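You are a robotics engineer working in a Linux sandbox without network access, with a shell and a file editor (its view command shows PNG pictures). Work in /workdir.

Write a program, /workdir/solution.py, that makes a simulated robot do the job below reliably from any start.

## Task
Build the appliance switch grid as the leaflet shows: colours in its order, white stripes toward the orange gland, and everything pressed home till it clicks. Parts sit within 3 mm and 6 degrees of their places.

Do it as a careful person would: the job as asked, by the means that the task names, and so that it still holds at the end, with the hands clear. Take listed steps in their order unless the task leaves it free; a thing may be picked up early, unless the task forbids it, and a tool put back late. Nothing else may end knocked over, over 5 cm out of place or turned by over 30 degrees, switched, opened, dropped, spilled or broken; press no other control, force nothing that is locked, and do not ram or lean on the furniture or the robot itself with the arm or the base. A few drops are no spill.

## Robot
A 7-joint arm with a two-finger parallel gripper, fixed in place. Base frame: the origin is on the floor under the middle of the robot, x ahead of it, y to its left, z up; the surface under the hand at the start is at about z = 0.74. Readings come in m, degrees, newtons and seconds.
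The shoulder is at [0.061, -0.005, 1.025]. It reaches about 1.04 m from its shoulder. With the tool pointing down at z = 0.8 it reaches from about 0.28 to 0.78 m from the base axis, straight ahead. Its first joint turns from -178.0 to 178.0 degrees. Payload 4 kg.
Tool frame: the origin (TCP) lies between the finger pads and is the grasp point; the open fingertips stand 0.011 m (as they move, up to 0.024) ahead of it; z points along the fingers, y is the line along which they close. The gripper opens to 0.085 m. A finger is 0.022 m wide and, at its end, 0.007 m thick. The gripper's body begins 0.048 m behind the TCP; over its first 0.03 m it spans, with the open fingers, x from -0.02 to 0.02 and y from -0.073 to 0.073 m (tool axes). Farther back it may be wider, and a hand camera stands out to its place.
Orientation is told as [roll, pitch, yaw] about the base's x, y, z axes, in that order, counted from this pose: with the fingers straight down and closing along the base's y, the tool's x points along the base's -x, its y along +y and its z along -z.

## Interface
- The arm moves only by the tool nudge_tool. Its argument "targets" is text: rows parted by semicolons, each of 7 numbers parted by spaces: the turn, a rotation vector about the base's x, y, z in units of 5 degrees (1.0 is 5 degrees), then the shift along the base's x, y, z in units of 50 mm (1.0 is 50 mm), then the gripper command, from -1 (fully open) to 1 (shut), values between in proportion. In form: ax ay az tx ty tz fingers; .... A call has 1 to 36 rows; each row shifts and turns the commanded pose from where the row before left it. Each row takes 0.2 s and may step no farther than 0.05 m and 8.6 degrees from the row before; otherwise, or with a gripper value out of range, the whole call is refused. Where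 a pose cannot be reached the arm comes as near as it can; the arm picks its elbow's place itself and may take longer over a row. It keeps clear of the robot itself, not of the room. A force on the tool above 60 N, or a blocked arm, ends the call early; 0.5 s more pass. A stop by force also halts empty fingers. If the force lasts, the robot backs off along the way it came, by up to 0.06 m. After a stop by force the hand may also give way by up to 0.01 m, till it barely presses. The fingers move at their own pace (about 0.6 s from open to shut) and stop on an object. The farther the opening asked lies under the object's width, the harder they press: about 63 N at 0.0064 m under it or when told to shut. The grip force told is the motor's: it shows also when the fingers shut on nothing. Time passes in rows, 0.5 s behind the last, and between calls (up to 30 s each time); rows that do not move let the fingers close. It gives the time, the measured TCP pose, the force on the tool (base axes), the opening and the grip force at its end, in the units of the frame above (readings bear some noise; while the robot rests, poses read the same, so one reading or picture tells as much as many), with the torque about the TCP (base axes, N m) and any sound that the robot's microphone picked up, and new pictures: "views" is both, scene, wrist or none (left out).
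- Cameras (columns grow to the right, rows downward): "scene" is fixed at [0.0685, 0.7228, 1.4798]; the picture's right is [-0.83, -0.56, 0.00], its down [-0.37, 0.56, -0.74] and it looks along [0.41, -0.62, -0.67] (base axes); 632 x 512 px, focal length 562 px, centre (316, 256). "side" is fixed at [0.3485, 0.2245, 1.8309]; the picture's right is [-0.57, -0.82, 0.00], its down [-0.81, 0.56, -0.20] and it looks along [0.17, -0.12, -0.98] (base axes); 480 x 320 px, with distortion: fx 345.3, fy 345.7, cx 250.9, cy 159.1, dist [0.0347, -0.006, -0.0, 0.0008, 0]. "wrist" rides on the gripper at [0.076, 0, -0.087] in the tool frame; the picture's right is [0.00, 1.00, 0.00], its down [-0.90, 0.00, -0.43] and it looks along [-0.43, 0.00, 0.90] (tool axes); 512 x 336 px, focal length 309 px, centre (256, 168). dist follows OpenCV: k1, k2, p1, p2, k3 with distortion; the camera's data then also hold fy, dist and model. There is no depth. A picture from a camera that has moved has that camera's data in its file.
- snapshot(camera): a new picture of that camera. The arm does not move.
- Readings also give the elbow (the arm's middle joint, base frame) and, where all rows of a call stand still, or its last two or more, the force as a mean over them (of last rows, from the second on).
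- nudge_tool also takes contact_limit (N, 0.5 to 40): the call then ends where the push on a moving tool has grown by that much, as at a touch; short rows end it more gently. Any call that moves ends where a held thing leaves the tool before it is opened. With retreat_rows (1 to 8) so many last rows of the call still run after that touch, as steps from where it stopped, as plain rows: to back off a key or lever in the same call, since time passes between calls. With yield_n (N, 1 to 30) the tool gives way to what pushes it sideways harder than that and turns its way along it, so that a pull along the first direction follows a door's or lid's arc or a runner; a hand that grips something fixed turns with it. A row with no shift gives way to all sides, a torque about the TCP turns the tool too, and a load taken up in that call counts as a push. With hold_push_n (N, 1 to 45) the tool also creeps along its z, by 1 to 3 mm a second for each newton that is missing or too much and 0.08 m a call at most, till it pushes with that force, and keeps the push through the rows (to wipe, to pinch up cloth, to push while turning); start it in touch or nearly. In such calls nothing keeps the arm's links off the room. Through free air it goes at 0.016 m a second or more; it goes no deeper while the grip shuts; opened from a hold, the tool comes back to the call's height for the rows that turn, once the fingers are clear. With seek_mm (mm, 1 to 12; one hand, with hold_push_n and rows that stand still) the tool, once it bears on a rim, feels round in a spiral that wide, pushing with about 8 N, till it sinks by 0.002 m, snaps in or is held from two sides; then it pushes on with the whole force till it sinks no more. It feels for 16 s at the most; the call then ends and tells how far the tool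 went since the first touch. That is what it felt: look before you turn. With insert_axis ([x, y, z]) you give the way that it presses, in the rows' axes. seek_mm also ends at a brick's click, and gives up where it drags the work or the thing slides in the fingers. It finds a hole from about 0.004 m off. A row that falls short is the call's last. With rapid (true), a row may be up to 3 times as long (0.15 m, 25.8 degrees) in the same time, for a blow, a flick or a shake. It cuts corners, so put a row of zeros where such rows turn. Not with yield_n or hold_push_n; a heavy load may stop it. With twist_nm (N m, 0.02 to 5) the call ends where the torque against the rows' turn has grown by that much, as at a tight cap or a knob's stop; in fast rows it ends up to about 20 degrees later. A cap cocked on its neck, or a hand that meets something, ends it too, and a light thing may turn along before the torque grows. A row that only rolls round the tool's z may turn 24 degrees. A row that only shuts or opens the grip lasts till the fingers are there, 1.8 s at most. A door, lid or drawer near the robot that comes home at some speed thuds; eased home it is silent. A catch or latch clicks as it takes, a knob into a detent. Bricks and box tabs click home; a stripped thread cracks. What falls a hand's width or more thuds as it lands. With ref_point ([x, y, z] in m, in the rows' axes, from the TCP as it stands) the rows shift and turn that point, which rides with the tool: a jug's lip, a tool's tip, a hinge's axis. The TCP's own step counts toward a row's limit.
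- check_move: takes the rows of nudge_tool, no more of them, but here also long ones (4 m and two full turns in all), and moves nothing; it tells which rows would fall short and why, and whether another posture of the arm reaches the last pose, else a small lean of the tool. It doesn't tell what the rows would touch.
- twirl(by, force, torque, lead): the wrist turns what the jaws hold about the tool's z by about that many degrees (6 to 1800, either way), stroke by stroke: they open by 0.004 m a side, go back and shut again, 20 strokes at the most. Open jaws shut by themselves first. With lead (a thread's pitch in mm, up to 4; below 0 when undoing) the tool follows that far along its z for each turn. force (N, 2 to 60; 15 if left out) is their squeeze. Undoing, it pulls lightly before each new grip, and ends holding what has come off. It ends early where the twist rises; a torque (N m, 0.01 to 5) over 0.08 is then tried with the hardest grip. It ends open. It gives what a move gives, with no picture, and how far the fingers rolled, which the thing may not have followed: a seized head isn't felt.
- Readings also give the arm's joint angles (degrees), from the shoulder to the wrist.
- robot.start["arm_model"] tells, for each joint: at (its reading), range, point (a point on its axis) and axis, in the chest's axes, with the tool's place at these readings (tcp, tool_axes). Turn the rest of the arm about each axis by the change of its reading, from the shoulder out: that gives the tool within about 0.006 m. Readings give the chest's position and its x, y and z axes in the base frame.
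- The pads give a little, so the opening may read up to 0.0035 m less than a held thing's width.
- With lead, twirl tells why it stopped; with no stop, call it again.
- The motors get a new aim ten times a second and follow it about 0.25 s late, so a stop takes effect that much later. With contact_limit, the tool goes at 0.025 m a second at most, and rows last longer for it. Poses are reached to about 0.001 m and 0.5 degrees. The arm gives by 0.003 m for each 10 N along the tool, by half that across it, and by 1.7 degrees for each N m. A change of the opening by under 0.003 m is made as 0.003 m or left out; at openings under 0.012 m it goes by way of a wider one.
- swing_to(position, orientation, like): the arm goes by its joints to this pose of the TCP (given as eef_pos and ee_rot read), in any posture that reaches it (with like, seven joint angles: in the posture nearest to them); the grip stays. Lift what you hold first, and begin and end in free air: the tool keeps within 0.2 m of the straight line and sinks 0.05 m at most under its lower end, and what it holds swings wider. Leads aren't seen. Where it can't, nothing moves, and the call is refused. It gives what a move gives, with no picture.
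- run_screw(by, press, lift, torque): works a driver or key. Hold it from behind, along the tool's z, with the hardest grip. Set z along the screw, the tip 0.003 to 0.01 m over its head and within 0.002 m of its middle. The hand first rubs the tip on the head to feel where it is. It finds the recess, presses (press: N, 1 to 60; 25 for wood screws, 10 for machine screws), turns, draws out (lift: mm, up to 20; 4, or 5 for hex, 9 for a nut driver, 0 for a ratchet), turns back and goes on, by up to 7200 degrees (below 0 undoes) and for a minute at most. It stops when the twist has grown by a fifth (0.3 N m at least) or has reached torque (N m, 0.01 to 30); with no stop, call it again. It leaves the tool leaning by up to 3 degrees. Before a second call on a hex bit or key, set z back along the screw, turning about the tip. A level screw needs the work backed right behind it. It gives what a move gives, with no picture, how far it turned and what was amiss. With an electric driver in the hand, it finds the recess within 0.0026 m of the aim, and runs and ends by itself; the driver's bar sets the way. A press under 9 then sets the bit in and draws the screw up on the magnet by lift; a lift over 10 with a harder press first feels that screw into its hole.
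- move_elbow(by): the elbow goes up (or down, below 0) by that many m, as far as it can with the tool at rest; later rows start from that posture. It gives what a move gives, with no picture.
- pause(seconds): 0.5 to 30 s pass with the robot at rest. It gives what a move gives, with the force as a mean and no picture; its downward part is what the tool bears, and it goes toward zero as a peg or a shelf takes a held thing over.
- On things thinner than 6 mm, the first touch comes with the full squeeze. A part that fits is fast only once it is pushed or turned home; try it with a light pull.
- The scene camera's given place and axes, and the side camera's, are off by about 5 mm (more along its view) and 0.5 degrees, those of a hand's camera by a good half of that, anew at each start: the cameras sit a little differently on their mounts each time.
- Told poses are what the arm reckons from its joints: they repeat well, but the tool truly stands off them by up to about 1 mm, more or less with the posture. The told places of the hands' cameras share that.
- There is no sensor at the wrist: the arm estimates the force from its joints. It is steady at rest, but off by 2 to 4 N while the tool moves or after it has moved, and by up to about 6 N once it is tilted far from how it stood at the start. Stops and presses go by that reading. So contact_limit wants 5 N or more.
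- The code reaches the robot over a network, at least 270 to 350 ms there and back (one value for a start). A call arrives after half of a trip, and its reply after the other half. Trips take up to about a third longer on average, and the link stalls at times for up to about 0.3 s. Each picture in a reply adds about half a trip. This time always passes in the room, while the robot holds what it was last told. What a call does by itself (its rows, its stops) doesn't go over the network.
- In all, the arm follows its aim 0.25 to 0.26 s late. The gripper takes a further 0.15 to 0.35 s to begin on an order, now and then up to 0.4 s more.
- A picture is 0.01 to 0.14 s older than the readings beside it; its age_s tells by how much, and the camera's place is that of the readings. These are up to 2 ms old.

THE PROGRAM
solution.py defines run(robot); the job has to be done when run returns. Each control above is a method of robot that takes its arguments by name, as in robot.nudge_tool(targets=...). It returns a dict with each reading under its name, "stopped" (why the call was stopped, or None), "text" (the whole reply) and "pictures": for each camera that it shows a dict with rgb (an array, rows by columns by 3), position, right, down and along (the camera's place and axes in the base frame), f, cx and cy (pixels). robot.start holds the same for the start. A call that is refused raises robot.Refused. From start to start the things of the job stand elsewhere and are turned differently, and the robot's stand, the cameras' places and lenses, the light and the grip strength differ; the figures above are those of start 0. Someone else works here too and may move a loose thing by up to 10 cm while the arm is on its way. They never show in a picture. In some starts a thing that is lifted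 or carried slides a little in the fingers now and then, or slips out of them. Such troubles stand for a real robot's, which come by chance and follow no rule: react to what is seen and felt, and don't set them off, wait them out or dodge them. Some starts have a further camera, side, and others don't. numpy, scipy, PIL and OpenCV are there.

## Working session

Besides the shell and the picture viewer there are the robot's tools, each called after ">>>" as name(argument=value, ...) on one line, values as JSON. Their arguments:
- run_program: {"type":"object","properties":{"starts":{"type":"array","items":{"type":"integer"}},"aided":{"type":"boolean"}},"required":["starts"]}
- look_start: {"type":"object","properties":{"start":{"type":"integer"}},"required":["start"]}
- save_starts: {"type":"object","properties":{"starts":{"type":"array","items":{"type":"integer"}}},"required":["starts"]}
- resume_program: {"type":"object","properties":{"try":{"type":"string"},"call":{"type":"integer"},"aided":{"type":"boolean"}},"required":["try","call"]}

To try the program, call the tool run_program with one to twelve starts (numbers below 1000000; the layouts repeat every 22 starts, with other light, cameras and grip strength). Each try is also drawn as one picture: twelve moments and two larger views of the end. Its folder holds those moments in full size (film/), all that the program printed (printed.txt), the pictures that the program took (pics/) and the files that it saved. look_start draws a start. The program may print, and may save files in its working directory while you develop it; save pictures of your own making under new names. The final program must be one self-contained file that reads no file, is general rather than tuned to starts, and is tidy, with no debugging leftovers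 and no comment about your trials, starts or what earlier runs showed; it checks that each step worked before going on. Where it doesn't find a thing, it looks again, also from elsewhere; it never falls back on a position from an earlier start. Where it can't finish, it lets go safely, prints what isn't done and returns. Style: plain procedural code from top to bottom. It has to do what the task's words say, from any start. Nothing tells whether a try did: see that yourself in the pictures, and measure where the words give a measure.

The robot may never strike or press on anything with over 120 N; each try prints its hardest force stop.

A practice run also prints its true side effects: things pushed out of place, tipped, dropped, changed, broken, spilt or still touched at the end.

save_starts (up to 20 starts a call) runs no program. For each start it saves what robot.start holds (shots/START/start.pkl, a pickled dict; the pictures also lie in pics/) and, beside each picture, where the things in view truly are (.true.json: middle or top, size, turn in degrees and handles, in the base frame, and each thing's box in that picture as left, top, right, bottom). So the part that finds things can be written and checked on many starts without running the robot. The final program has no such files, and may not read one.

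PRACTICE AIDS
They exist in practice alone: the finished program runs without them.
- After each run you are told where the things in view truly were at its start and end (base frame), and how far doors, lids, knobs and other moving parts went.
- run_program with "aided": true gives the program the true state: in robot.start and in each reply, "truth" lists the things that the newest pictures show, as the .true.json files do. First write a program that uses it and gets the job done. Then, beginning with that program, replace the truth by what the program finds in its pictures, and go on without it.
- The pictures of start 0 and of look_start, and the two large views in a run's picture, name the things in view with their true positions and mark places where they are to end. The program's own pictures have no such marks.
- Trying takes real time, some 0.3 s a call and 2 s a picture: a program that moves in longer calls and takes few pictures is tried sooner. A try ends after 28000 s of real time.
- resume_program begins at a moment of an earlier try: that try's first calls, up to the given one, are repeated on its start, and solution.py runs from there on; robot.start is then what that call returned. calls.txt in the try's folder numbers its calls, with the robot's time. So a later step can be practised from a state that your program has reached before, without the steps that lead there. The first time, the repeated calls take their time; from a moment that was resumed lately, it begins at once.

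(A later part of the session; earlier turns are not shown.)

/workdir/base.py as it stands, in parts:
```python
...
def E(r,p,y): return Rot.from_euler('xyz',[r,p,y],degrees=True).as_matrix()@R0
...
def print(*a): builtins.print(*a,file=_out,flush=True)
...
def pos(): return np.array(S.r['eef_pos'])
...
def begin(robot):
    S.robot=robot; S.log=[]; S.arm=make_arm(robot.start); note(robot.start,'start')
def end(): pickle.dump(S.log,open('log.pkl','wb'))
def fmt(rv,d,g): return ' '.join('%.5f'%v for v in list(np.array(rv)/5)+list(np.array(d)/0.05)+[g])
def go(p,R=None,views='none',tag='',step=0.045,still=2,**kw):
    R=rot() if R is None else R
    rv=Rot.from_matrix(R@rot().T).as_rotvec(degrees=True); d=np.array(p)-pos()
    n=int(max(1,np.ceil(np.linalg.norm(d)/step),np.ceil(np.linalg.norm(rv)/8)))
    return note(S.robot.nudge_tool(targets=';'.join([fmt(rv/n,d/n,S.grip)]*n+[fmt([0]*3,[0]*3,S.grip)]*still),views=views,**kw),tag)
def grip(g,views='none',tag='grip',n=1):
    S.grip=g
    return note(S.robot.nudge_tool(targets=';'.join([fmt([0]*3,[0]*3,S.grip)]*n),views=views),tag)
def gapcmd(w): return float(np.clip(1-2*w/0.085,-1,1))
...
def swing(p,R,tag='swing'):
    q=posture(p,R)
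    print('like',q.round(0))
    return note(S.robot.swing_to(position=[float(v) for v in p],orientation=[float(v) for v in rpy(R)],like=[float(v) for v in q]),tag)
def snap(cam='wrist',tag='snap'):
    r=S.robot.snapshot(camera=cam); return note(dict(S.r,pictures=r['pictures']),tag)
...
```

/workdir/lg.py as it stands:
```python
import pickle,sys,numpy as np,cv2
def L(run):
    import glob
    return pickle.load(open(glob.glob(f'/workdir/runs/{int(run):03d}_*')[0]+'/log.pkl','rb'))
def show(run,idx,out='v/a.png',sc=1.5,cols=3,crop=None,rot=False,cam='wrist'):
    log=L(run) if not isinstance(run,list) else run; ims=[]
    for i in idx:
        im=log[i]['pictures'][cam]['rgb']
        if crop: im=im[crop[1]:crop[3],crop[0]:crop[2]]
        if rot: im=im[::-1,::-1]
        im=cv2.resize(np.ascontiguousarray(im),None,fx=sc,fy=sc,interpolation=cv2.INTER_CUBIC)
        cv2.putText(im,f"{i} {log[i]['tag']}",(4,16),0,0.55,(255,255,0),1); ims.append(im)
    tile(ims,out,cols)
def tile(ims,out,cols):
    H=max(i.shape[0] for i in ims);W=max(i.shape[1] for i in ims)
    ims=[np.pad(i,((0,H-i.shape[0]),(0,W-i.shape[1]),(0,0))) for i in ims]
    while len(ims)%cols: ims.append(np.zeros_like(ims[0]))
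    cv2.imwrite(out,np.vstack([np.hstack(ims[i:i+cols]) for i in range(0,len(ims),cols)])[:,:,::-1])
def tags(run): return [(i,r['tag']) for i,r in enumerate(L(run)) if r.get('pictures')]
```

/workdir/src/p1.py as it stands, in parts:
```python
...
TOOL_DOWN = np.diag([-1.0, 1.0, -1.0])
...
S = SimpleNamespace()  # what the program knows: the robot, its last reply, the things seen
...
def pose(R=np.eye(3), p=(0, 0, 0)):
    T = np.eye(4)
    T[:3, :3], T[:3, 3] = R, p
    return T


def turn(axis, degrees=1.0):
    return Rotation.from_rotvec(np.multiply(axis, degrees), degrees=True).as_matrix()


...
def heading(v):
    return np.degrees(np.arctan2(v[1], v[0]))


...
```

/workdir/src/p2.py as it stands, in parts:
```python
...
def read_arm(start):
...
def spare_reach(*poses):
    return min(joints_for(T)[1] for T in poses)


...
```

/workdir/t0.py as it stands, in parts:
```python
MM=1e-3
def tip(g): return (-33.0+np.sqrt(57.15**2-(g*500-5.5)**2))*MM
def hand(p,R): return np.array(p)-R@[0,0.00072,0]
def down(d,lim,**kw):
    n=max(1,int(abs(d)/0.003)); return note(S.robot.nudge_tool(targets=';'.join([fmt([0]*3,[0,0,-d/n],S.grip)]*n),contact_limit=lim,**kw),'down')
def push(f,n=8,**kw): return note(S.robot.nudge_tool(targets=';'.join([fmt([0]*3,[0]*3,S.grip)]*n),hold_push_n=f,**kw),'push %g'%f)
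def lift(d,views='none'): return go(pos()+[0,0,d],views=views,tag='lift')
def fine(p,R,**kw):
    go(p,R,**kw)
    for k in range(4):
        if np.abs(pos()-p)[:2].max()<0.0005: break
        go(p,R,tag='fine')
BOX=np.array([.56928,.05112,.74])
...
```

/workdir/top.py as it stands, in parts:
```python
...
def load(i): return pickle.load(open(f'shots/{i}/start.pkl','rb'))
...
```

View /workdir/v/a.png

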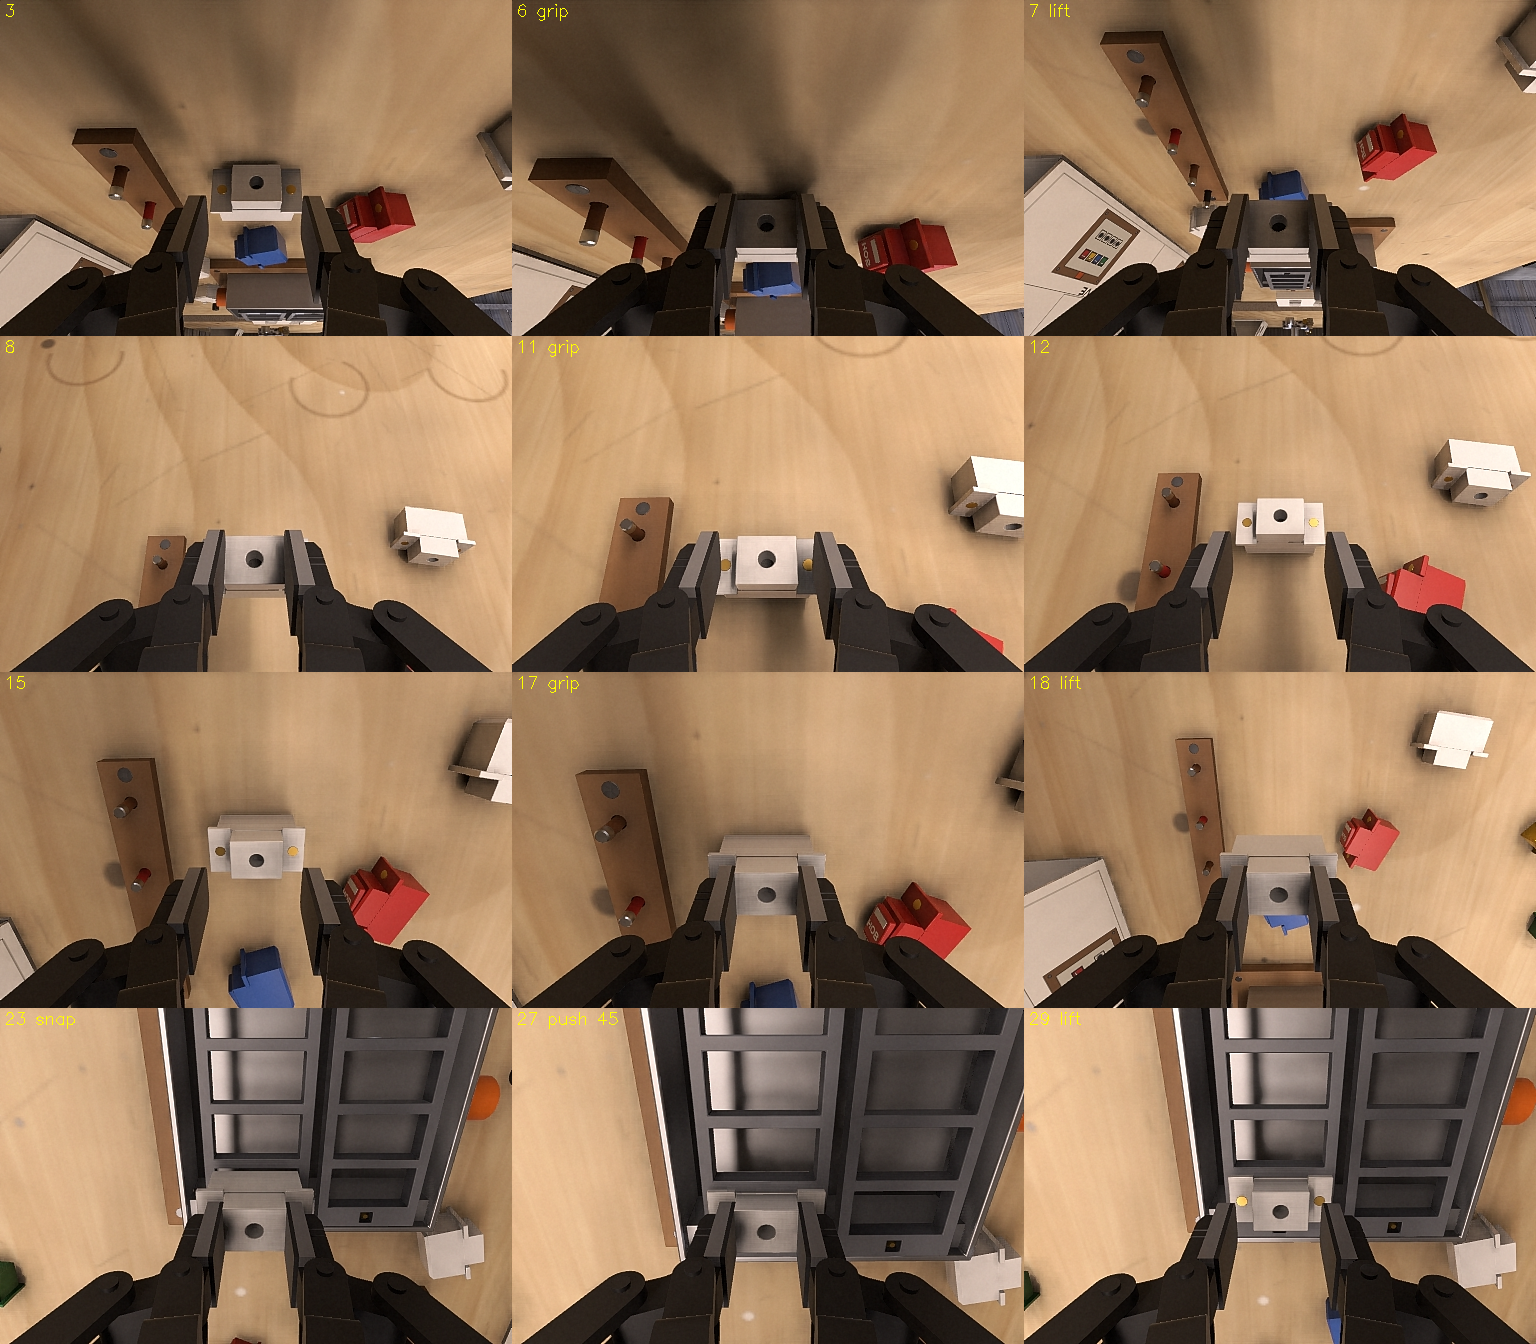

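```bash
cd /workdir; tail -2 runs/010_start0/calls.txt; cat > e5.py <<'EOF'
def fuse(f,dx,dy):
    R=E(0,0,180); g=.0062; z=.7407+.0253-.008+tip(g); p=hand([f[0],f[1],z],R)
    swing(p+[0,0,.1],R); grip(gapcmd(.02)); go(p+[0,0,.03],R,'wrist'); fine(p,R); grip(1,'wrist'); lift(.03); lift(.09,'wrist')
    R=E(0,0,180); p=hand(BOX+[dx,dy,.0695+.0173+tip(g)+.004],R)
    go(p+[0,0,.02],R); fine(p,R); snap(); down(.019,6,views='wrist'); push(10,seek_mm=3,views='wrist'); push(20); push(30); grip(gapcmd(.02),'wrist'); lift(.04,'wrist')
    grip(1); p=hand(BOX+[dx,dy,.0695+.012+tip(0)],R); fine(p,R); down(.014,6); push(10); push(20); push(30); push(45); lift(.04,'wrist'); grip(-1,'wrist')
def run(robot):
    begin(robot)
    try:
        fuse([.669,-.228],-.03,-.042)
    finally: end()
EOF
cat base.py t0.py e5.py > solution.py
```

```text
62 129.8 s nudge_tool
63 131.6 s nudge_tool
```

>>> resume_program(try="010_start0", call=63)

```text
start 0: the program ran to its end; ended at 197 s after 26 calls; force stops 0; side effects: none; picture: runs/011_start0/film.png
truly, at the start (base frame, m): brown fuse middle [0.67, -0.182, 0.753], turned -90.0 degrees; brown fuse middle [0.67, -0.272, 0.753], turned -90.0 degrees; black fuse middle [0.67, -0.137, 0.753], turned -90.0 degrees; red fuse middle [0.67, -0.227, 0.753], turned -90.0 degrees; grid frame middle [0.398, 0.1, 0.745], turned -55.0 degrees; grid frame middle [0.326, 0.326, 0.745], turned -64.0 degrees; washer switch middle [0.317, -0.106, 0.752], turned 86.0 degrees; fridge switch middle [0.602, -0.134, 0.752], turned -165.0 degrees; hood switch middle [0.354, -0.209, 0.752], turned -38.0 degrees; hob switch middle [0.528, -0.206, 0.752], turned 156.0 degrees; fuse holder middle [0.684, -0.062, 0.752],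 turned -161.0 degrees; fuse holder middle [0.693, 0.15, 0.752], turned -43.0 degrees; fuse holder middle [0.602, -0.246, 0.752], turned 89.0 degrees; fuse holder middle [0.47, -0.29, 0.752], turned -99.0 degrees; fuse cap middle [0.497, 0.221, 0.748], turned 16.0 degrees; fuse cap middle [0.466, 0.274, 0.748], turned -8.0 degrees
truly, at the end (base frame, m): red fuse middle [0.541, 0.009, 0.809], turned -90.0 degrees; grid frame middle [0.6, 0.05, 0.791], turned -90.0 degrees; grid frame middle [0.54, 0.05, 0.791], turned -90.0 degrees; washer switch middle [0.317, -0.106, 0.752], turned 86.0 degrees; fridge switch middle [0.602, -0.134, 0.752], turned -165.0 degrees; hood switch middle [0.354, -0.209, 0.752], turned -38.0 degrees; hob switch middle [0.528, -0.206, 0.752], turned 156.0 degrees; fuse holder middle [0.684, -0.062, 0.752], turned -161.0 degrees; fuse holder middle [0.693, 0.15, 0.752], turned -43.0 degrees; fuse holder middle [0.541, 0.008, 0.791], turned -90.0 degrees; fuse holder middle [0.47, -0.29, 0.752], turned -99.0 degrees; fuse cap middle [0.497, 0.221, 0.748], turned 16.0 degrees; fuse cap middle [0.466, 0.274, 0.748], turned -8.0 degrees; fuse cap middle [0.705, 0.06, 0.748], turned 138.0 degrees; fuse cap middle [0.718, 0.406, 0.748], turned -116.0 degrees; cover plate middle [0.555, 0.422, 0.773], turned -90.0 degrees
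```

```bash
cd /workdir; cut -c1-420 runs/011_start0/out.txt | sed 's/ q \[[^]]*\]//'; python3 -c "
from lg import *
t=tags(11);print(t)
show(11,[i for i,_ in t][-12:],'v/a.png',2.5,4,crop=(180,150,332,300))"
```

```text
0 start 131.6 [0.5388, 0.0095, 0.922] [0.2, 0.0, -90.2] F [-0.06, 1.52, 1.49] gap 0.0359 0.1  
like [-21.  55.   0.  49.  -0.  76.  21.]
1 swing 134.8 [0.669, -0.2276, 0.8822] [0.0, 0.0, -179.9] F [-0.8, 1.7, 0.4] gap 0.0359 0.1  
2 grip 136.3 [0.669, -0.2275, 0.8818] [0.0, -0.1, -179.9] F [-1.33, 1.41, -0.44] gap 0.0199 0.2  
3  138.0 [0.6685, -0.2265, 0.8125] [0.0, -0.1, -179.9] F [-0.39, 0.98, -1.0] gap 0.0199 0.1  
4  139.6 [0.6694, -0.2283, 0.7823] [0.0, 0.3, 179.7] F [0.24, -0.36, -0.95] gap 0.0199 0.0  
5 fine 141.0 [0.6687, -0.2272, 0.7816] [0.3, -0.2, -179.8] F [0.3, 0.54, -0.23] gap 0.0199 0.0  
6 grip 142.5 [0.6696, -0.2269, 0.7819] [0.3, -0.2, -179.8] F [0.1, 0.54, 0.73] gap 0.0065 60.8  
7 lift 144.2 [0.6691, -0.227, 0.8122] [0.0, 0.0, -179.8] F [-0.77, 0.36, -0.51] gap 0.0065 61.1  
8 lift 145.8 [0.6698, -0.2266, 0.9025] [0.0, 0.0, -179.8] F [-0.63, 0.95, 0.4] gap 0.0065 61.3  
9  148.7 [0.5387, 0.01, 0.8745] [-0.1, -0.1, 179.8] F [-0.05, 1.83, 0.38] gap 0.0065 61.5  
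10  150.1 [0.539, 0.01, 0.8551] [-0.1, -0.1, 179.8] F [-0.36, 1.18, 0.77] gap 0.0065 61.1  
11 snap 150.1 [0.539, 0.01, 0.8551] [-0.1, -0.1, 179.8] F [-0.36, 1.18, 0.77] gap 0.0065 61.1  
12 down 152.7 [0.5401, 0.009, 0.8375] [0.2, 0.0, -179.8] F [-1.0, 0.3, 3.4] gap 0.0065 61.2  
13 push 10 170.1 [0.5386, 0.0079, 0.8374] [-2.7, 2.5, 179.2] F [-0.04, -0.46, 7.81] gap 0.0065 61.5  ['the tool went since the first touch: [-0.0016, -0.0011, -0.0001]']
14 push 20 172.7 [0.5395, 0.008, 0.8374] [-2.6, 2.4, -180.0] F [-5.79, -4.17, 18.47] gap 0.0065 60.9  
15 push 30 175.1 [0.5397, 0.008, 0.8373] [-2.7, 2.7, -179.9] F [-8.7, -4.41, 28.54] gap 0.0065 60.8  
16 grip 176.9 [0.54, 0.0086, 0.837] [-2.7, 2.7, -179.9] F [-1.53, -0.57, -0.2] gap 0.0199 0.0  
17 lift 178.5 [0.5389, 0.0113, 0.8614] [-3.1, 2.4, -179.9] F [-0.25, 1.0, -0.67] gap 0.0199 0.0  
18 grip 180.1 [0.5388, 0.0113, 0.8612] [-3.1, 2.4, -179.9] F [-0.12, 0.94, -1.22] gap 0.0 50.1  
19  181.6 [0.5394, 0.0094, 0.8457] [0.2, -0.1, -179.9] F [-0.46, 1.78, -0.58] gap 0.0 50.6  
20 down 182.9 [0.5404, 0.0094, 0.8451] [0.2, -0.1, -179.9] F [-1.2, 2.7, 0.1] gap 0.0 53.1 stopped in row 3: the force on the tool changed by as much as was asked; the commanded pose now lies on the row's line, as far along as the tool got ["stopped in row 3: the force on the tool changed by as much as was asked; the commanded pose now lies on the row's line, as far along as
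21 push 10 185.4 [0.5406, 0.0092, 0.8451] [0.2, 0.2, -179.9] F [-0.96, 2.28, 9.11] gap 0.0 52.6  
22 push 20 187.9 [0.5416, 0.0093, 0.8446] [0.2, 0.5, -179.9] F [-2.76, 1.49, 19.47] gap 0.0 52.7  
23 push 30 190.3 [0.5417, 0.0091, 0.8445] [0.3, 0.6, -179.9] F [-5.06, 0.93, 28.82] gap 0.0 53.3  
24 push 45 192.8 [0.542, 0.0091, 0.8444] [0.4, 0.7, -179.9] F [-9.55, 0.1, 43.54] gap 0.0 52.9  
25 lift 194.3 [0.5396, 0.0095, 0.8597] [0.2, 0.1, -179.9] F [-0.54, 1.05, -0.1] gap 0.0 50.2  
26 grip 196.3 [0.5396, 0.0096, 0.8597] [0.2, 0.1, -179.9] F [-1.04, 1.09, -0.72] gap 0.0851 0.1  
[(3, ''), (6, 'grip'), (8, 'lift'), (11, 'snap'), (12, 'down'), (13, 'push 10'), (16, 'grip'), (17, 'lift'), (25, 'lift'), (26, 'grip')]
```

View /workdir/v/a.png

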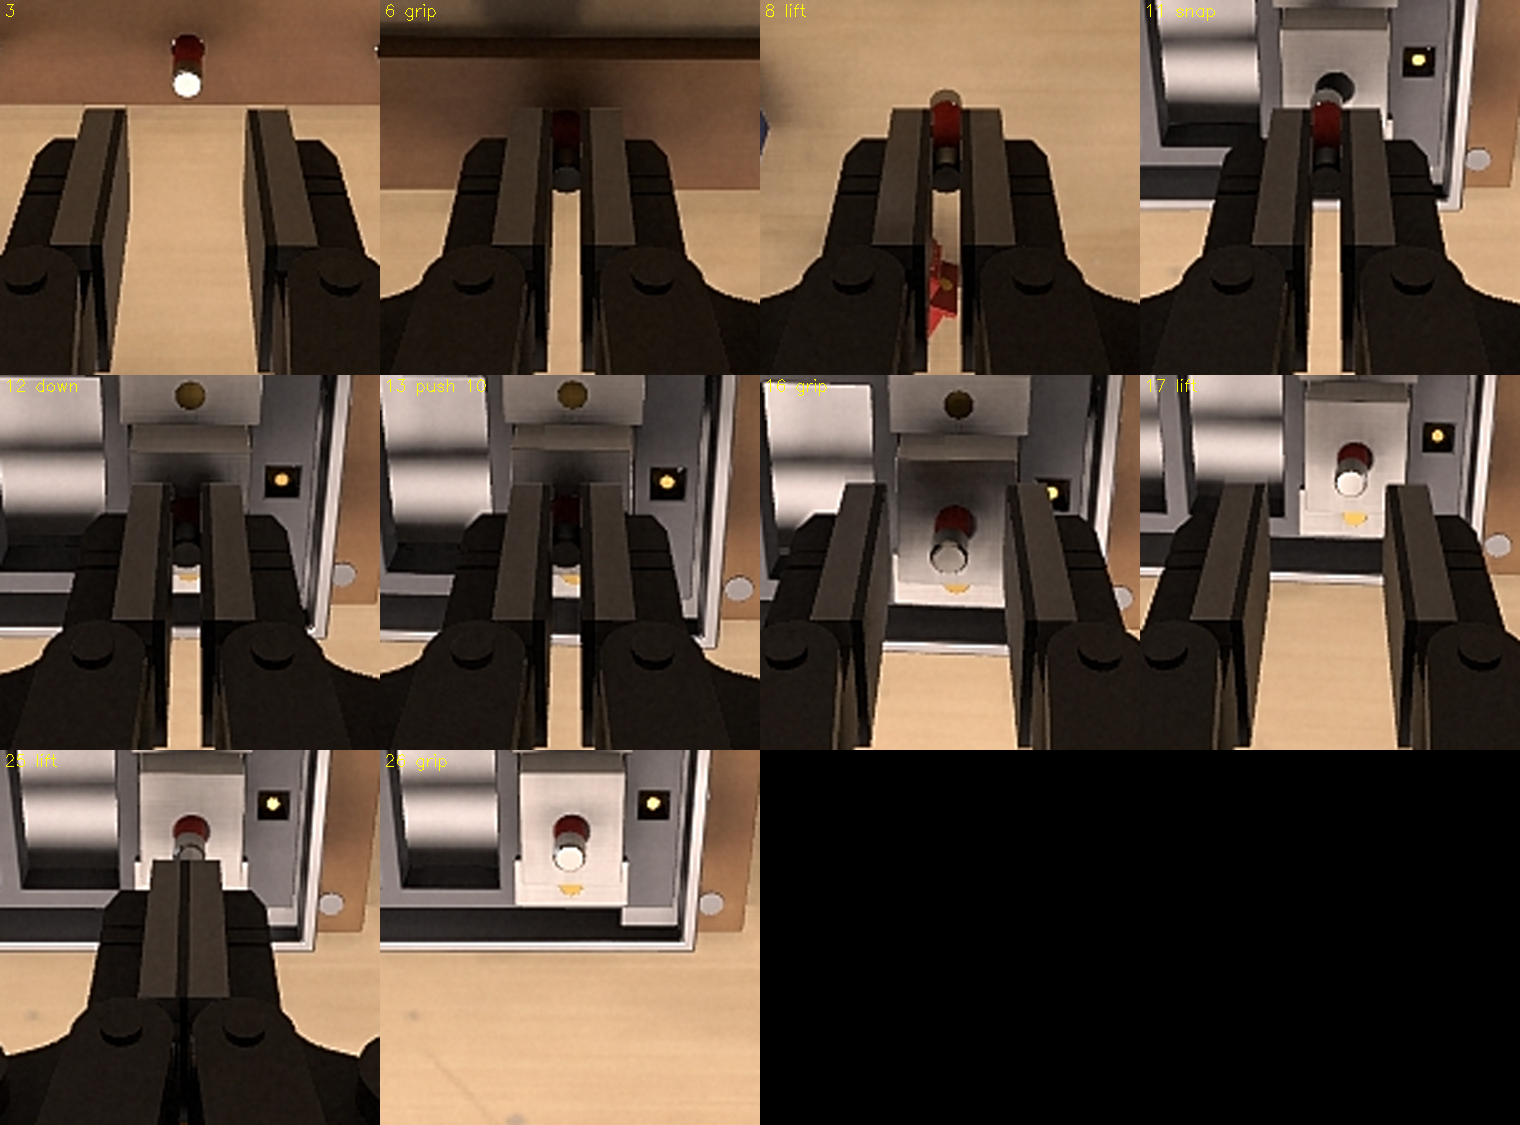

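```bash
cd /workdir; tail -1 runs/011_start0/calls.txt; cat > e5.py <<'EOF'
def cap(f,dx,dy):
    R=E(0,0,270); g=.0166; z=.7407+.004+tip(g); p=hand([f[0],f[1],z],R)
    lift(.06); swing(p+[0,0,.12],R); grip(gapcmd(.03)); go(p+[0,0,.03],R,'wrist'); fine(p,R); grip(1,'wrist'); lift(.03); lift(.12,'wrist')
    p=hand(BOX+[dx,dy,.0815+.004+tip(g)+.004],R)
    go(p+[0,0,.02],R); fine(p,R); snap(); down(.019,6,views='wrist'); push(10,views='wrist'); push(20); push(30); push(45); grip(gapcmd(.03),'wrist'); lift(.04,'wrist'); lift(.08)
def plate(c):
    R=E(0,0,180); g=.0613; z=.7407+.041-.0045+tip(g); p=hand([c[0]+.03,c[1],z],R)
    swing(p+[0,0,.09],R); grip(gapcmd(.071),'wrist'); go(p+[0,0,.03],R,'wrist'); fine(p,R); snap(); grip(1,'wrist'); lift(.02,'wrist'); lift(.07,'wrist')
    p=hand(BOX+[.03,0,.068-.0045+tip(g)],R)
    go(p+[0,0,.05],R,'wrist'); fine(p+[0,0,.03],R); snap();fine(p+[0,0,.015],R); snap(); down(.016,6,views='wrist'); push(10); push(20); push(30); push(45,views='wrist'); grip(gapcmd(.071),'wrist'); lift(.04,'wrist'); lift(.08,'wrist')
def run(robot):
    begin(robot)
    try:
        cap([.4962,.222],-.0295,-.042)
        plate([.554,.4235])
    finally: end()
EOF
cat base.py t0.py e5.py > solution.py
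```

```text
89 196.3 s nudge_tool
```

>>> resume_program(try="011_start0", call=89)

```text
start 0: the program ran to its end; ended at 286 s after 44 calls; force stops 0; side effects: none; picture: runs/012_start0/film.png
truly, at the start (base frame, m): brown fuse middle [0.67, -0.182, 0.753], turned -90.0 degrees; brown fuse middle [0.67, -0.272, 0.753], turned -90.0 degrees; black fuse middle [0.67, -0.137, 0.753], turned -90.0 degrees; red fuse middle [0.67, -0.227, 0.753], turned -90.0 degrees; grid frame middle [0.398, 0.1, 0.745], turned -55.0 degrees; grid frame middle [0.326, 0.326, 0.745], turned -64.0 degrees; washer switch middle [0.317, -0.106, 0.752], turned 86.0 degrees; fridge switch middle [0.602, -0.134, 0.752], turned -165.0 degrees; hood switch middle [0.354, -0.209, 0.752], turned -38.0 degrees; hob switch middle [0.528, -0.206, 0.752], turned 156.0 degrees; fuse holder middle [0.684, -0.062, 0.752], turned -161.0 degrees; fuse holder middle [0.693, 0.15, 0.752], turned -43.0 degrees; fuse holder middle [0.602, -0.246, 0.752], turned 89.0 degrees; fuse holder middle [0.47, -0.29, 0.752], turned -99.0 degrees; fuse cap middle [0.497, 0.221, 0.748], turned 16.0 degrees; fuse cap middle [0.466, 0.274, 0.748], turned -8.0 degrees
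truly, at the end (base frame, m): grid frame middle [0.6, 0.05, 0.791], turned -90.0 degrees; grid frame middle [0.54, 0.05, 0.791], turned -90.0 degrees; washer switch middle [0.317, -0.106, 0.752], turned 86.0 degrees; fridge switch middle [0.602, -0.134, 0.752], turned -165.0 degrees; hood switch middle [0.354, -0.209, 0.752], turned -38.0 degrees; hob switch middle [0.528, -0.206, 0.752], turned 156.0 degrees; fuse holder middle [0.684, -0.062, 0.752], turned -161.0 degrees; fuse holder middle [0.693, 0.15, 0.752], turned -43.0 degrees; fuse holder middle [0.541, 0.008, 0.791], turned -90.0 degrees; fuse holder middle [0.47, -0.29, 0.752], turned -99.0 degrees; fuse cap middle [0.54, 0.008, 0.817], turned 12.0 degrees; fuse cap middle [0.466, 0.274, 0.748], turned -8.0 degrees; fuse cap middle [0.705, 0.06, 0.748], turned 138.0 degrees; fuse cap middle [0.718, 0.406, 0.748], turned -116.0 degrees; cover plate middle [0.57, 0.05, 0.8], turned -90.0 degrees; leaflet middle [0.858, 0.027, 0.873], turned -87.0 degrees
```

```bash
cd /workdir; cut -c1-260 runs/012_start0/out.txt | sed 's/ q \[[^]]*\]//'; python3 -c "
from lg import *
t=tags(12);print(t)
i=[i for i,_ in t]
show(12,i[:8],'v/a.png',2,4,crop=(160,130,352,310));show(12,i[8:],'v/b.png',.8,4)"
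```

```text
0 start 196.3 [0.5396, 0.0093, 0.8599] [0.2, 0.1, -179.9] F [-1.04, 1.09, -0.72] gap 0.0851 0.1  
1 lift 198.1 [0.5398, 0.0095, 0.92] [0.2, 0.1, -179.9] F [-0.06, 1.37, 0.72] gap 0.0851 0.0  
like [27. 33.  0. 91. -0. 55. 63.]
2 swing 202.5 [0.4956, 0.2224, 0.8885] [-0.1, -0.1, -89.9] F [1.2, 1.4, 1.8] gap 0.0851 0.0  
3 grip 204.1 [0.4958, 0.2224, 0.8885] [-0.1, -0.1, -90.0] F [1.01, 1.41, 1.62] gap 0.0296 0.1  
4  205.8 [0.495, 0.2214, 0.7988] [0.0, 0.0, -90.0] F [0.5, 0.39, -2.37] gap 0.0296 0.1  
5  207.4 [0.4955, 0.222, 0.7687] [0.1, 0.0, -90.0] F [0.23, 1.17, -0.42] gap 0.0296 0.0  
6 grip 209.0 [0.4956, 0.2221, 0.769] [0.1, 0.0, -90.0] F [0.17, 0.98, 0.34] gap 0.0167 62.4  
7 lift 210.7 [0.4957, 0.2222, 0.799] [0.1, 0.0, -90.0] F [-0.15, 0.67, -0.12] gap 0.0167 62.8  
8 lift 212.6 [0.496, 0.2227, 0.9189] [0.1, 0.0, -90.0] F [-0.17, 0.9, 0.3] gap 0.0167 62.6  
9  215.0 [0.5389, 0.0086, 0.8737] [0.1, 0.0, -89.9] F [0.54, 0.42, 0.03] gap 0.0167 62.5  
10  216.4 [0.5385, 0.009, 0.8536] [0.1, 0.0, -90.0] F [0.1, 0.47, 0.23] gap 0.0167 62.8  
11 fine 217.9 [0.5394, 0.0097, 0.8536] [0.0, 0.0, -90.0] F [-0.03, 0.36, 0.69] gap 0.0167 63.0  
12 fine 219.3 [0.5387, 0.0091, 0.8537] [0.1, 0.0, -90.0] F [0.29, 0.77, 0.48] gap 0.0167 62.7  
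13 snap 219.3 [0.5387, 0.0091, 0.8537] [0.1, 0.0, -90.0] F [0.29, 0.77, 0.48] gap 0.0167 62.7  
14 down 222.1 [0.5395, 0.0089, 0.8398] [0.0, 0.0, -90.0] F [0.1, 1.1, 0.1] gap 0.0167 62.9 stopped in row 6: the force on the tool changed by as much as was asked; the commanded pose now lies on the row's line, as fa
15 push 10 224.7 [0.5402, 0.0088, 0.8397] [0.3, 0.1, -89.9] F [-1.55, 1.47, 9.57] gap 0.0167 62.9  
16 push 20 227.3 [0.5406, 0.0091, 0.8396] [0.1, 0.1, -90.0] F [-4.0, 0.53, 18.95] gap 0.0167 62.7  
17 push 30 229.7 [0.5399, 0.0088, 0.8385] [0.1, 0.2, -90.0] F [-7.38, 0.53, 28.7] gap 0.0167 61.9  ['heard: snap']
18 push 45 232.2 [0.54, 0.0089, 0.8347] [0.2, 0.2, -89.9] F [-11.68, 0.76, 42.01] gap 0.0167 62.7  
19 grip 234.5 [0.5399, 0.0089, 0.8344] [0.2, 0.2, -90.0] F [0.36, 0.85, 1.02] gap 0.0304 0.0  
20 lift 236.1 [0.5395, 0.0085, 0.8514] [-0.2, -0.1, -90.0] F [-0.15, 0.54, 1.38] gap 0.0304 0.0  
21 lift 237.9 [0.5387, 0.0089, 0.9321] [-0.2, -0.1, -90.0] F [0.01, 1.16, 1.45] gap 0.0304 0.2  
like [ 39.  60.   0.  38.  -0.  82. -39.]
22 swing 245.4 [0.5844, 0.4244, 0.8856] [0.0, -0.1, 179.9] F [-0.6, 0.1, -0.5] gap 0.0304 0.1  
23 grip 247.1 [0.5844, 0.4242, 0.8855] [0.0, -0.1, 180.0] F [-0.62, 0.12, -0.46] gap 0.0709 0.1  
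24  249.0 [0.5834, 0.4238, 0.8257] [0.0, -0.1, 179.9] F [-0.33, 1.15, 0.02] gap 0.0709 0.0  
25  250.7 [0.5843, 0.4245, 0.7957] [0.0, -0.1, 179.9] F [-0.05, 1.71, -1.33] gap 0.0709 0.0  
26 snap 250.7 [0.5843, 0.4245, 0.7957] [0.0, -0.1, 179.9] F [-0.05, 1.71, -1.33] gap 0.0709 0.0  
27 grip 253.4 [0.5844, 0.4245, 0.7959] [-0.2, 0.2, 180.0] F [-0.24, 1.08, 0.56] gap 0.0612 62.3  
28 lift 255.0 [0.5844, 0.4243, 0.8157] [-0.2, 0.2, 179.9] F [-0.51, 1.03, -0.06] gap 0.0612 62.5  
29 lift 256.8 [0.5839, 0.4243, 0.8855] [-0.2, 0.2, 179.9] F [-0.92, 0.97, -0.2] gap 0.0612 62.8  
30  260.1 [0.5995, 0.0521, 0.8715] [0.1, -0.1, -179.9] F [-0.66, 1.32, -0.19] gap 0.0612 62.2  
31  261.7 [0.5984, 0.0518, 0.852] [0.0, 0.0, -179.9] F [-1.01, 0.96, -1.21] gap 0.0612 62.4  
32 fine 263.2 [0.6001, 0.0519, 0.8519] [0.1, 0.0, -179.9] F [-0.99, 1.76, -1.92] gap 0.0612 62.0  
33 fine 264.6 [0.5995, 0.0514, 0.8514] [0.0, 0.1, -179.9] F [-1.16, 2.0, -1.66] gap 0.0612 62.8  
34 snap 264.6 [0.5995, 0.0514, 0.8514] [0.0, 0.1, -179.9] F [-1.16, 2.0, -1.66] gap 0.0612 62.8  
35  266.6 [0.5992, 0.0522, 0.8371] [0.1, 0.1, 179.6] F [-0.1, 1.18, -0.32] gap 0.0612 62.0  
36 snap 266.6 [0.5992, 0.0522, 0.8371] [0.1, 0.1, 179.6] F [-0.1, 1.18, -0.32] gap 0.0612 62.0  
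37 down 269.3 [0.5996, 0.0509, 0.8243] [0.0, 0.1, 179.7] F [1.4, -1.1, 0.7] gap 0.0612 63.0 stopped in row 5: the force on the tool changed by as much as was asked; the commanded pose now lies on the row's line, as fa
38 push 10 271.9 [0.6, 0.0509, 0.8239] [-0.2, 0.1, 179.8] F [-0.81, -1.97, 8.07] gap 0.0612 62.5  
39 push 20 274.4 [0.5998, 0.0505, 0.823] [-0.1, 0.4, 179.8] F [-3.86, -2.76, 17.69] gap 0.0612 63.3  ['heard: snap']
40 push 30 276.9 [0.5997, 0.0505, 0.8229] [-0.1, 0.6, 179.8] F [-7.27, -3.35, 27.74] gap 0.0612 62.3  
41 push 45 279.4 [0.6021, 0.0503, 0.8144] [0.2, 1.1, 179.8] F [-10.65, -3.17, 38.91] gap 0.0608 60.6  
42 grip 281.8 [0.602, 0.0504, 0.8143] [0.2, 1.0, 179.8] F [-0.66, 1.16, 0.37] gap 0.0716 0.0  
43 lift 283.4 [0.5996, 0.0524, 0.8279] [0.0, 0.0, 179.8] F [0.29, 0.43, 0.57] gap 0.0716 0.0  
44 lift 285.3 [0.5992, 0.0523, 0.9084] [0.0, 0.0, 179.8] F [0.29, 0.84, 0.52] gap 0.0716 0.1  
[(0, 'start'), (4, ''), (6, 'grip'), (8, 'lift'), (13, 'snap'), (14, 'down'), (15, 'push 10'), (19, 'grip'), (20, 'lift'), (23, 'grip'), (24, ''), (26, 'snap'), (27, 'grip'), (28, 'lift'), (29, 'lift'), (30, ''), (34, 'snap'), (36, 'snap'), (37, 'down'), (41, 'push 45'), (42, 'grip'), (43, 'lift'), (44, 'lift')]
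```

View /workdir/v/a.png

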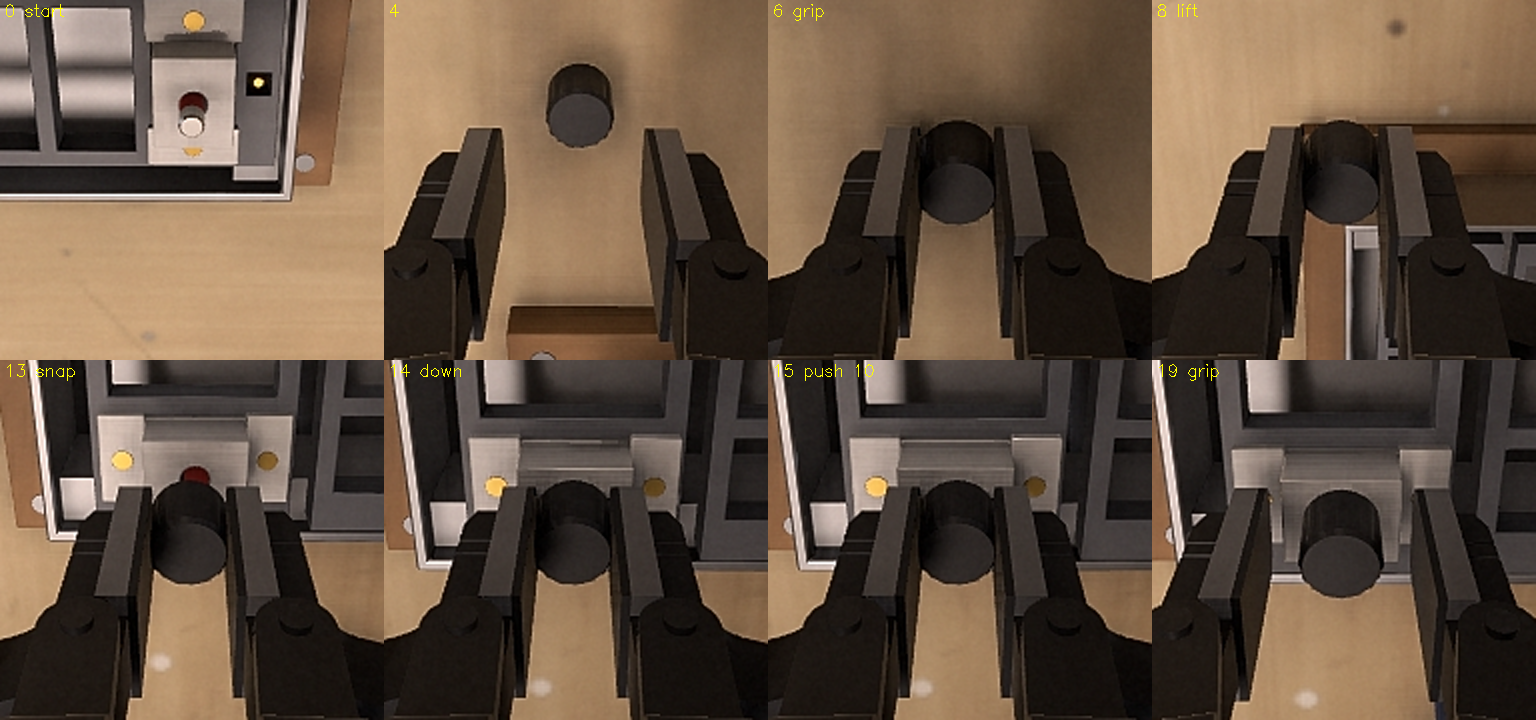

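View /workdir/v/b.png

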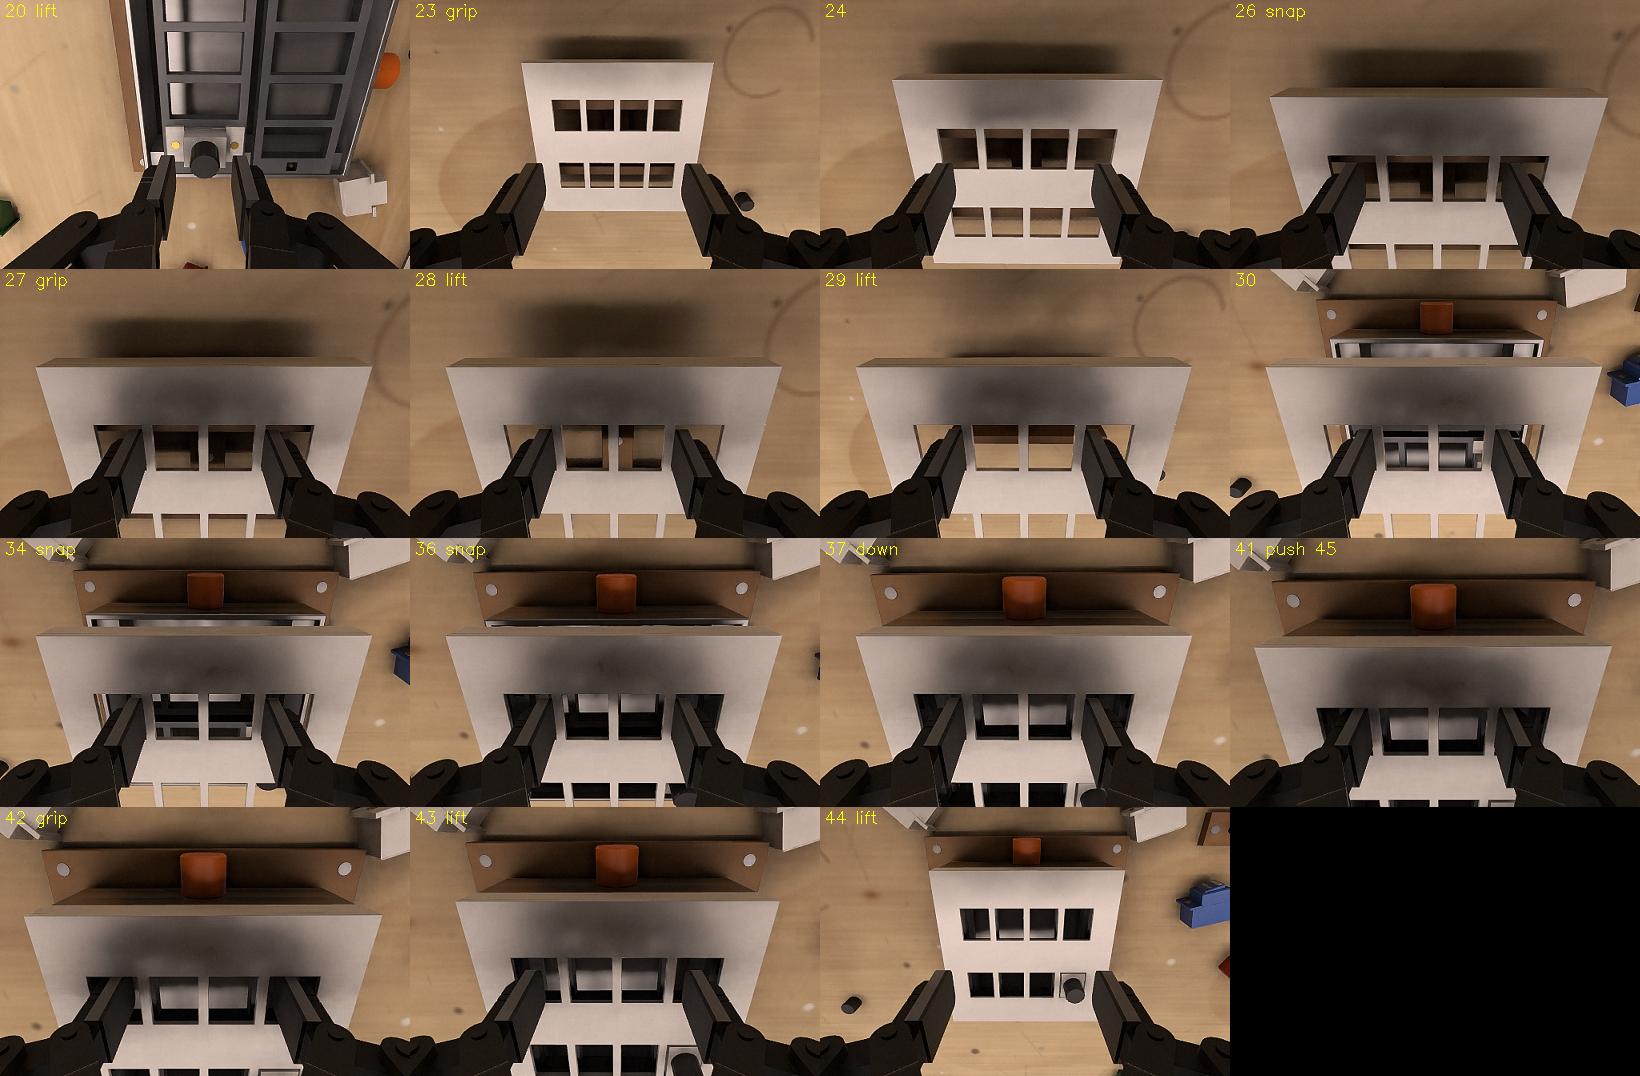

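```bash
cd /workdir; cat > tr.py <<'EOF'
import json,glob,pickle,numpy as np
def truth(s):
    out={}
    for f in glob.glob(f'/workdir/shots/{s}/pics/*.true.json'):
        for t in json.load(open(f))['things']: out[(t['name'],tuple(t['centre']))]=t
    return list(out.values())
def start(s): return pickle.load(open(f'/workdir/shots/{s}/start.pkl','rb'))
EOF
cat src/p1.py src/p2.py > /tmp/a.py; python3 - <<'EOF'
import sys; sys.path[:0]=['/workdir','/tmp']
from tr import *; from a import *
for s in range(20):
    st=start(s); read_arm(st); T=truth(s); o=[]
    for t in T:
        p=np.array(t['centre']); d=p-S.shoulder; b=heading(d); r=norm(d[:2])
        need=None
        for tilt in range(0,85,5):
            R=turn(Z,b+180)@turn(Y,tilt)@TOOL_DOWN
            if spare_reach(pose(R,p-0.02*R[:,2]))>0: need=tilt;break
        if need!=0: o.append(f"{t['name'].split()[-1]}({p[0]:.2f},{p[1]:.2f}) r{r:.2f}:{need}")
    print(s,S.shoulder.round(3),len(T),*o)
print(S.upper_arm,S.forearm,S.wrist_length,S.joint_range.tolist())
EOF
```

```text
0 [ 0.06  -0.     1.025] 16
1 [ 0.06  -0.     1.025] 16 fuse(0.77,-0.17) r0.73:5 cap(0.86,0.47) r0.93:40 cap(0.73,0.39) r0.77:10
2 [0.06  0.    1.025] 16 holder(0.82,-0.17) r0.78:10 cap(0.68,0.40) r0.74:5
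3 [0.06  0.    1.025] 16 switch(0.72,-0.34) r0.74:5
4 [0.06  0.    1.025] 16 frame(0.78,0.41) r0.83:20 holder(0.83,-0.17) r0.79:15 cap(0.64,0.45) r0.73:5
5 [0.06  0.    1.025] 16 holder(0.88,-0.28) r0.86:25
6 [0.06  0.    1.025] 16 fuse(0.72,-0.32) r0.73:5 frame(0.83,0.33) r0.84:20 holder(0.65,-0.43) r0.73:5
7 [0.06  0.    1.025] 16 fuse(0.72,-0.32) r0.73:5 holder(0.67,-0.43) r0.75:5 holder(0.76,-0.41) r0.81:15 cap(0.86,0.27) r0.84:25
8 [0.06  0.    1.025] 16 holder(0.82,-0.14) r0.77:10
9 [0.06  0.    1.025] 16 fuse(0.72,-0.32) r0.73:5 switch(0.78,-0.15) r0.73:5 holder(0.72,-0.37) r0.75:5
10 [0.06  0.    1.025] 16 switch(0.79,-0.07) r0.74:5 cap(0.61,0.59) r0.81:15
11 [ 0.06  -0.     1.025] 16 frame(0.67,0.49) r0.78:10 cap(0.81,0.57) r0.94:40 cap(0.74,0.42) r0.80:15 plate(0.60,0.67) r0.87:25
12 [ 0.06  -0.     1.025] 16 switch(0.73,-0.38) r0.77:10 cap(0.76,0.25) r0.74:5
13 [0.06  0.    1.025] 16 frame(0.85,0.47) r0.92:40 holder(0.90,-0.25) r0.87:30 cap(0.78,0.49) r0.87:30
14 [0.06  0.    1.025] 16 holder(0.82,-0.21) r0.79:15 cap(0.77,0.22) r0.74:5
15 [0.06  0.    1.025] 16
16 [ 0.06  -0.     1.025] 16 fuse(0.72,-0.32) r0.73:5 switch(0.68,-0.39) r0.74:5 cap(0.79,0.06) r0.73:5
17 [0.06  0.    1.025] 16 switch(0.76,-0.25) r0.74:5 cap(0.73,0.47) r0.82:20 cap(0.76,0.20) r0.73:5
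18 [0.06  0.    1.025] 16 cap(0.73,0.41) r0.78:10 cap(0.70,0.36) r0.74:5
19 [ 0.06  -0.     1.025] 16 cap(0.72,0.44) r0.79:15
0.4208112878714163 0.3143328490629002 0.3095001292406838 [[-175.0, 175.0], [-126.0, 126.0], [-175.0, 175.0], [2.0, 145.0], [-130.0, 130.0], [5.0, 117.0], [-175.0, 175.0]]
```

```bash
cd /workdir; cat > e6.py <<'EOF'
def run(robot):
    begin(robot)
    try:
        for c,yaw in (([.54,.0],270),([.68,.25],90)):
            R=E(0,0,yaw); swing(c+[1.0],R); cmd=pos()
            def mv(d,n=1,still=0,**kw):
                nonlocal cmd
                d=np.array(d)*MM; cmd=cmd+d
                S.r=robot.nudge_tool(targets=';'.join([fmt([0]*3,d/n,S.grip)]*n+[fmt([0]*3,[0]*3,S.grip)]*still),**kw)
                print(d/MM,n,still,kw,((pos()-cmd)/MM).round(1),S.r['ee_rot'],S.r['wrist_force'],S.r['clock'],S.r['stopped'])
            mv([20,20,-20]); mv([-20,-20,0]); mv([0,0,-10])
            for k in range(6): mv([0,0,-3],contact_limit=8)
            for k in range(3): mv([.5,0,-3],contact_limit=8)
            for k in range(3): mv([0,-.5,-3],contact_limit=8)
            for k in range(3): mv([0,0,-10],4,contact_limit=8)
            mv([0,0,20])
            for k in range(5): mv([0,0,-3])
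            for k in range(3): mv([0,0,-3],3,3)
            for k in range(3): mv([0,0,0],1,3)
            for k in range(3): mv([0,0,-1.2])
            for k in range(3): mv([0,0,-.5])
    finally: end()
EOF
cat base.py t0.py e6.py > solution.py
```

```text
(no output)
```

>>> run_program(starts=[0])

```text
start 0: the program ran to its end; ended at 114 s after 74 calls; force stops 0; side effects: none; picture: runs/013_start0/film.png
truly, at the start (base frame, m): brown fuse middle [0.67, -0.182, 0.753], turned -90.0 degrees; brown fuse middle [0.67, -0.272, 0.753], turned -90.0 degrees; black fuse middle [0.67, -0.137, 0.753], turned -90.0 degrees; red fuse middle [0.67, -0.227, 0.753], turned -90.0 degrees; grid frame middle [0.398, 0.1, 0.745], turned -55.0 degrees; grid frame middle [0.326, 0.326, 0.745], turned -64.0 degrees; washer switch middle [0.317, -0.106, 0.752], turned 86.0 degrees; fridge switch middle [0.602, -0.134, 0.752], turned -165.0 degrees; hood switch middle [0.354, -0.209, 0.752], turned -38.0 degrees; hob switch middle [0.528, -0.206, 0.752], turned 156.0 degrees; fuse holder middle [0.684, -0.062, 0.752], turned -161.0 degrees; fuse holder middle [0.693, 0.15, 0.752], turned -43.0 degrees; fuse holder middle [0.602, -0.246, 0.752], turned 89.0 degrees; fuse holder middle [0.47, -0.29, 0.752], turned -99.0 degrees; fuse cap middle [0.497, 0.221, 0.748], turned 16.0 degrees; fuse cap middle [0.466, 0.274, 0.748], turned -8.0 degrees
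truly, at the end (base frame, m): grid frame middle [0.398, 0.1, 0.745], turned -55.0 degrees; grid frame middle [0.326, 0.326, 0.745], turned -64.0 degrees; washer switch middle [0.317, -0.106, 0.752], turned 86.0 degrees; fridge switch middle [0.602, -0.134, 0.752], turned -165.0 degrees; hood switch middle [0.354, -0.209, 0.752], turned -38.0 degrees; hob switch middle [0.528, -0.206, 0.752], turned 156.0 degrees; fuse holder middle [0.684, -0.062, 0.752], turned -161.0 degrees; fuse holder middle [0.693, 0.15, 0.752], turned -43.0 degrees; fuse holder middle [0.602, -0.246, 0.752], turned 89.0 degrees; fuse holder middle [0.47, -0.29, 0.752], turned -99.0 degrees; fuse cap middle [0.497, 0.221, 0.748], turned 16.0 degrees; fuse cap middle [0.466, 0.274, 0.748], turned -8.0 degrees; fuse cap middle [0.705, 0.06, 0.748], turned 138.0 degrees; fuse cap middle [0.718, 0.406, 0.748], turned -116.0 degrees; cover plate middle [0.555, 0.422, 0.773], turned -90.0 degrees; leaflet middle [0.858, 0.027, 0.873], turned -87.0 degrees
```

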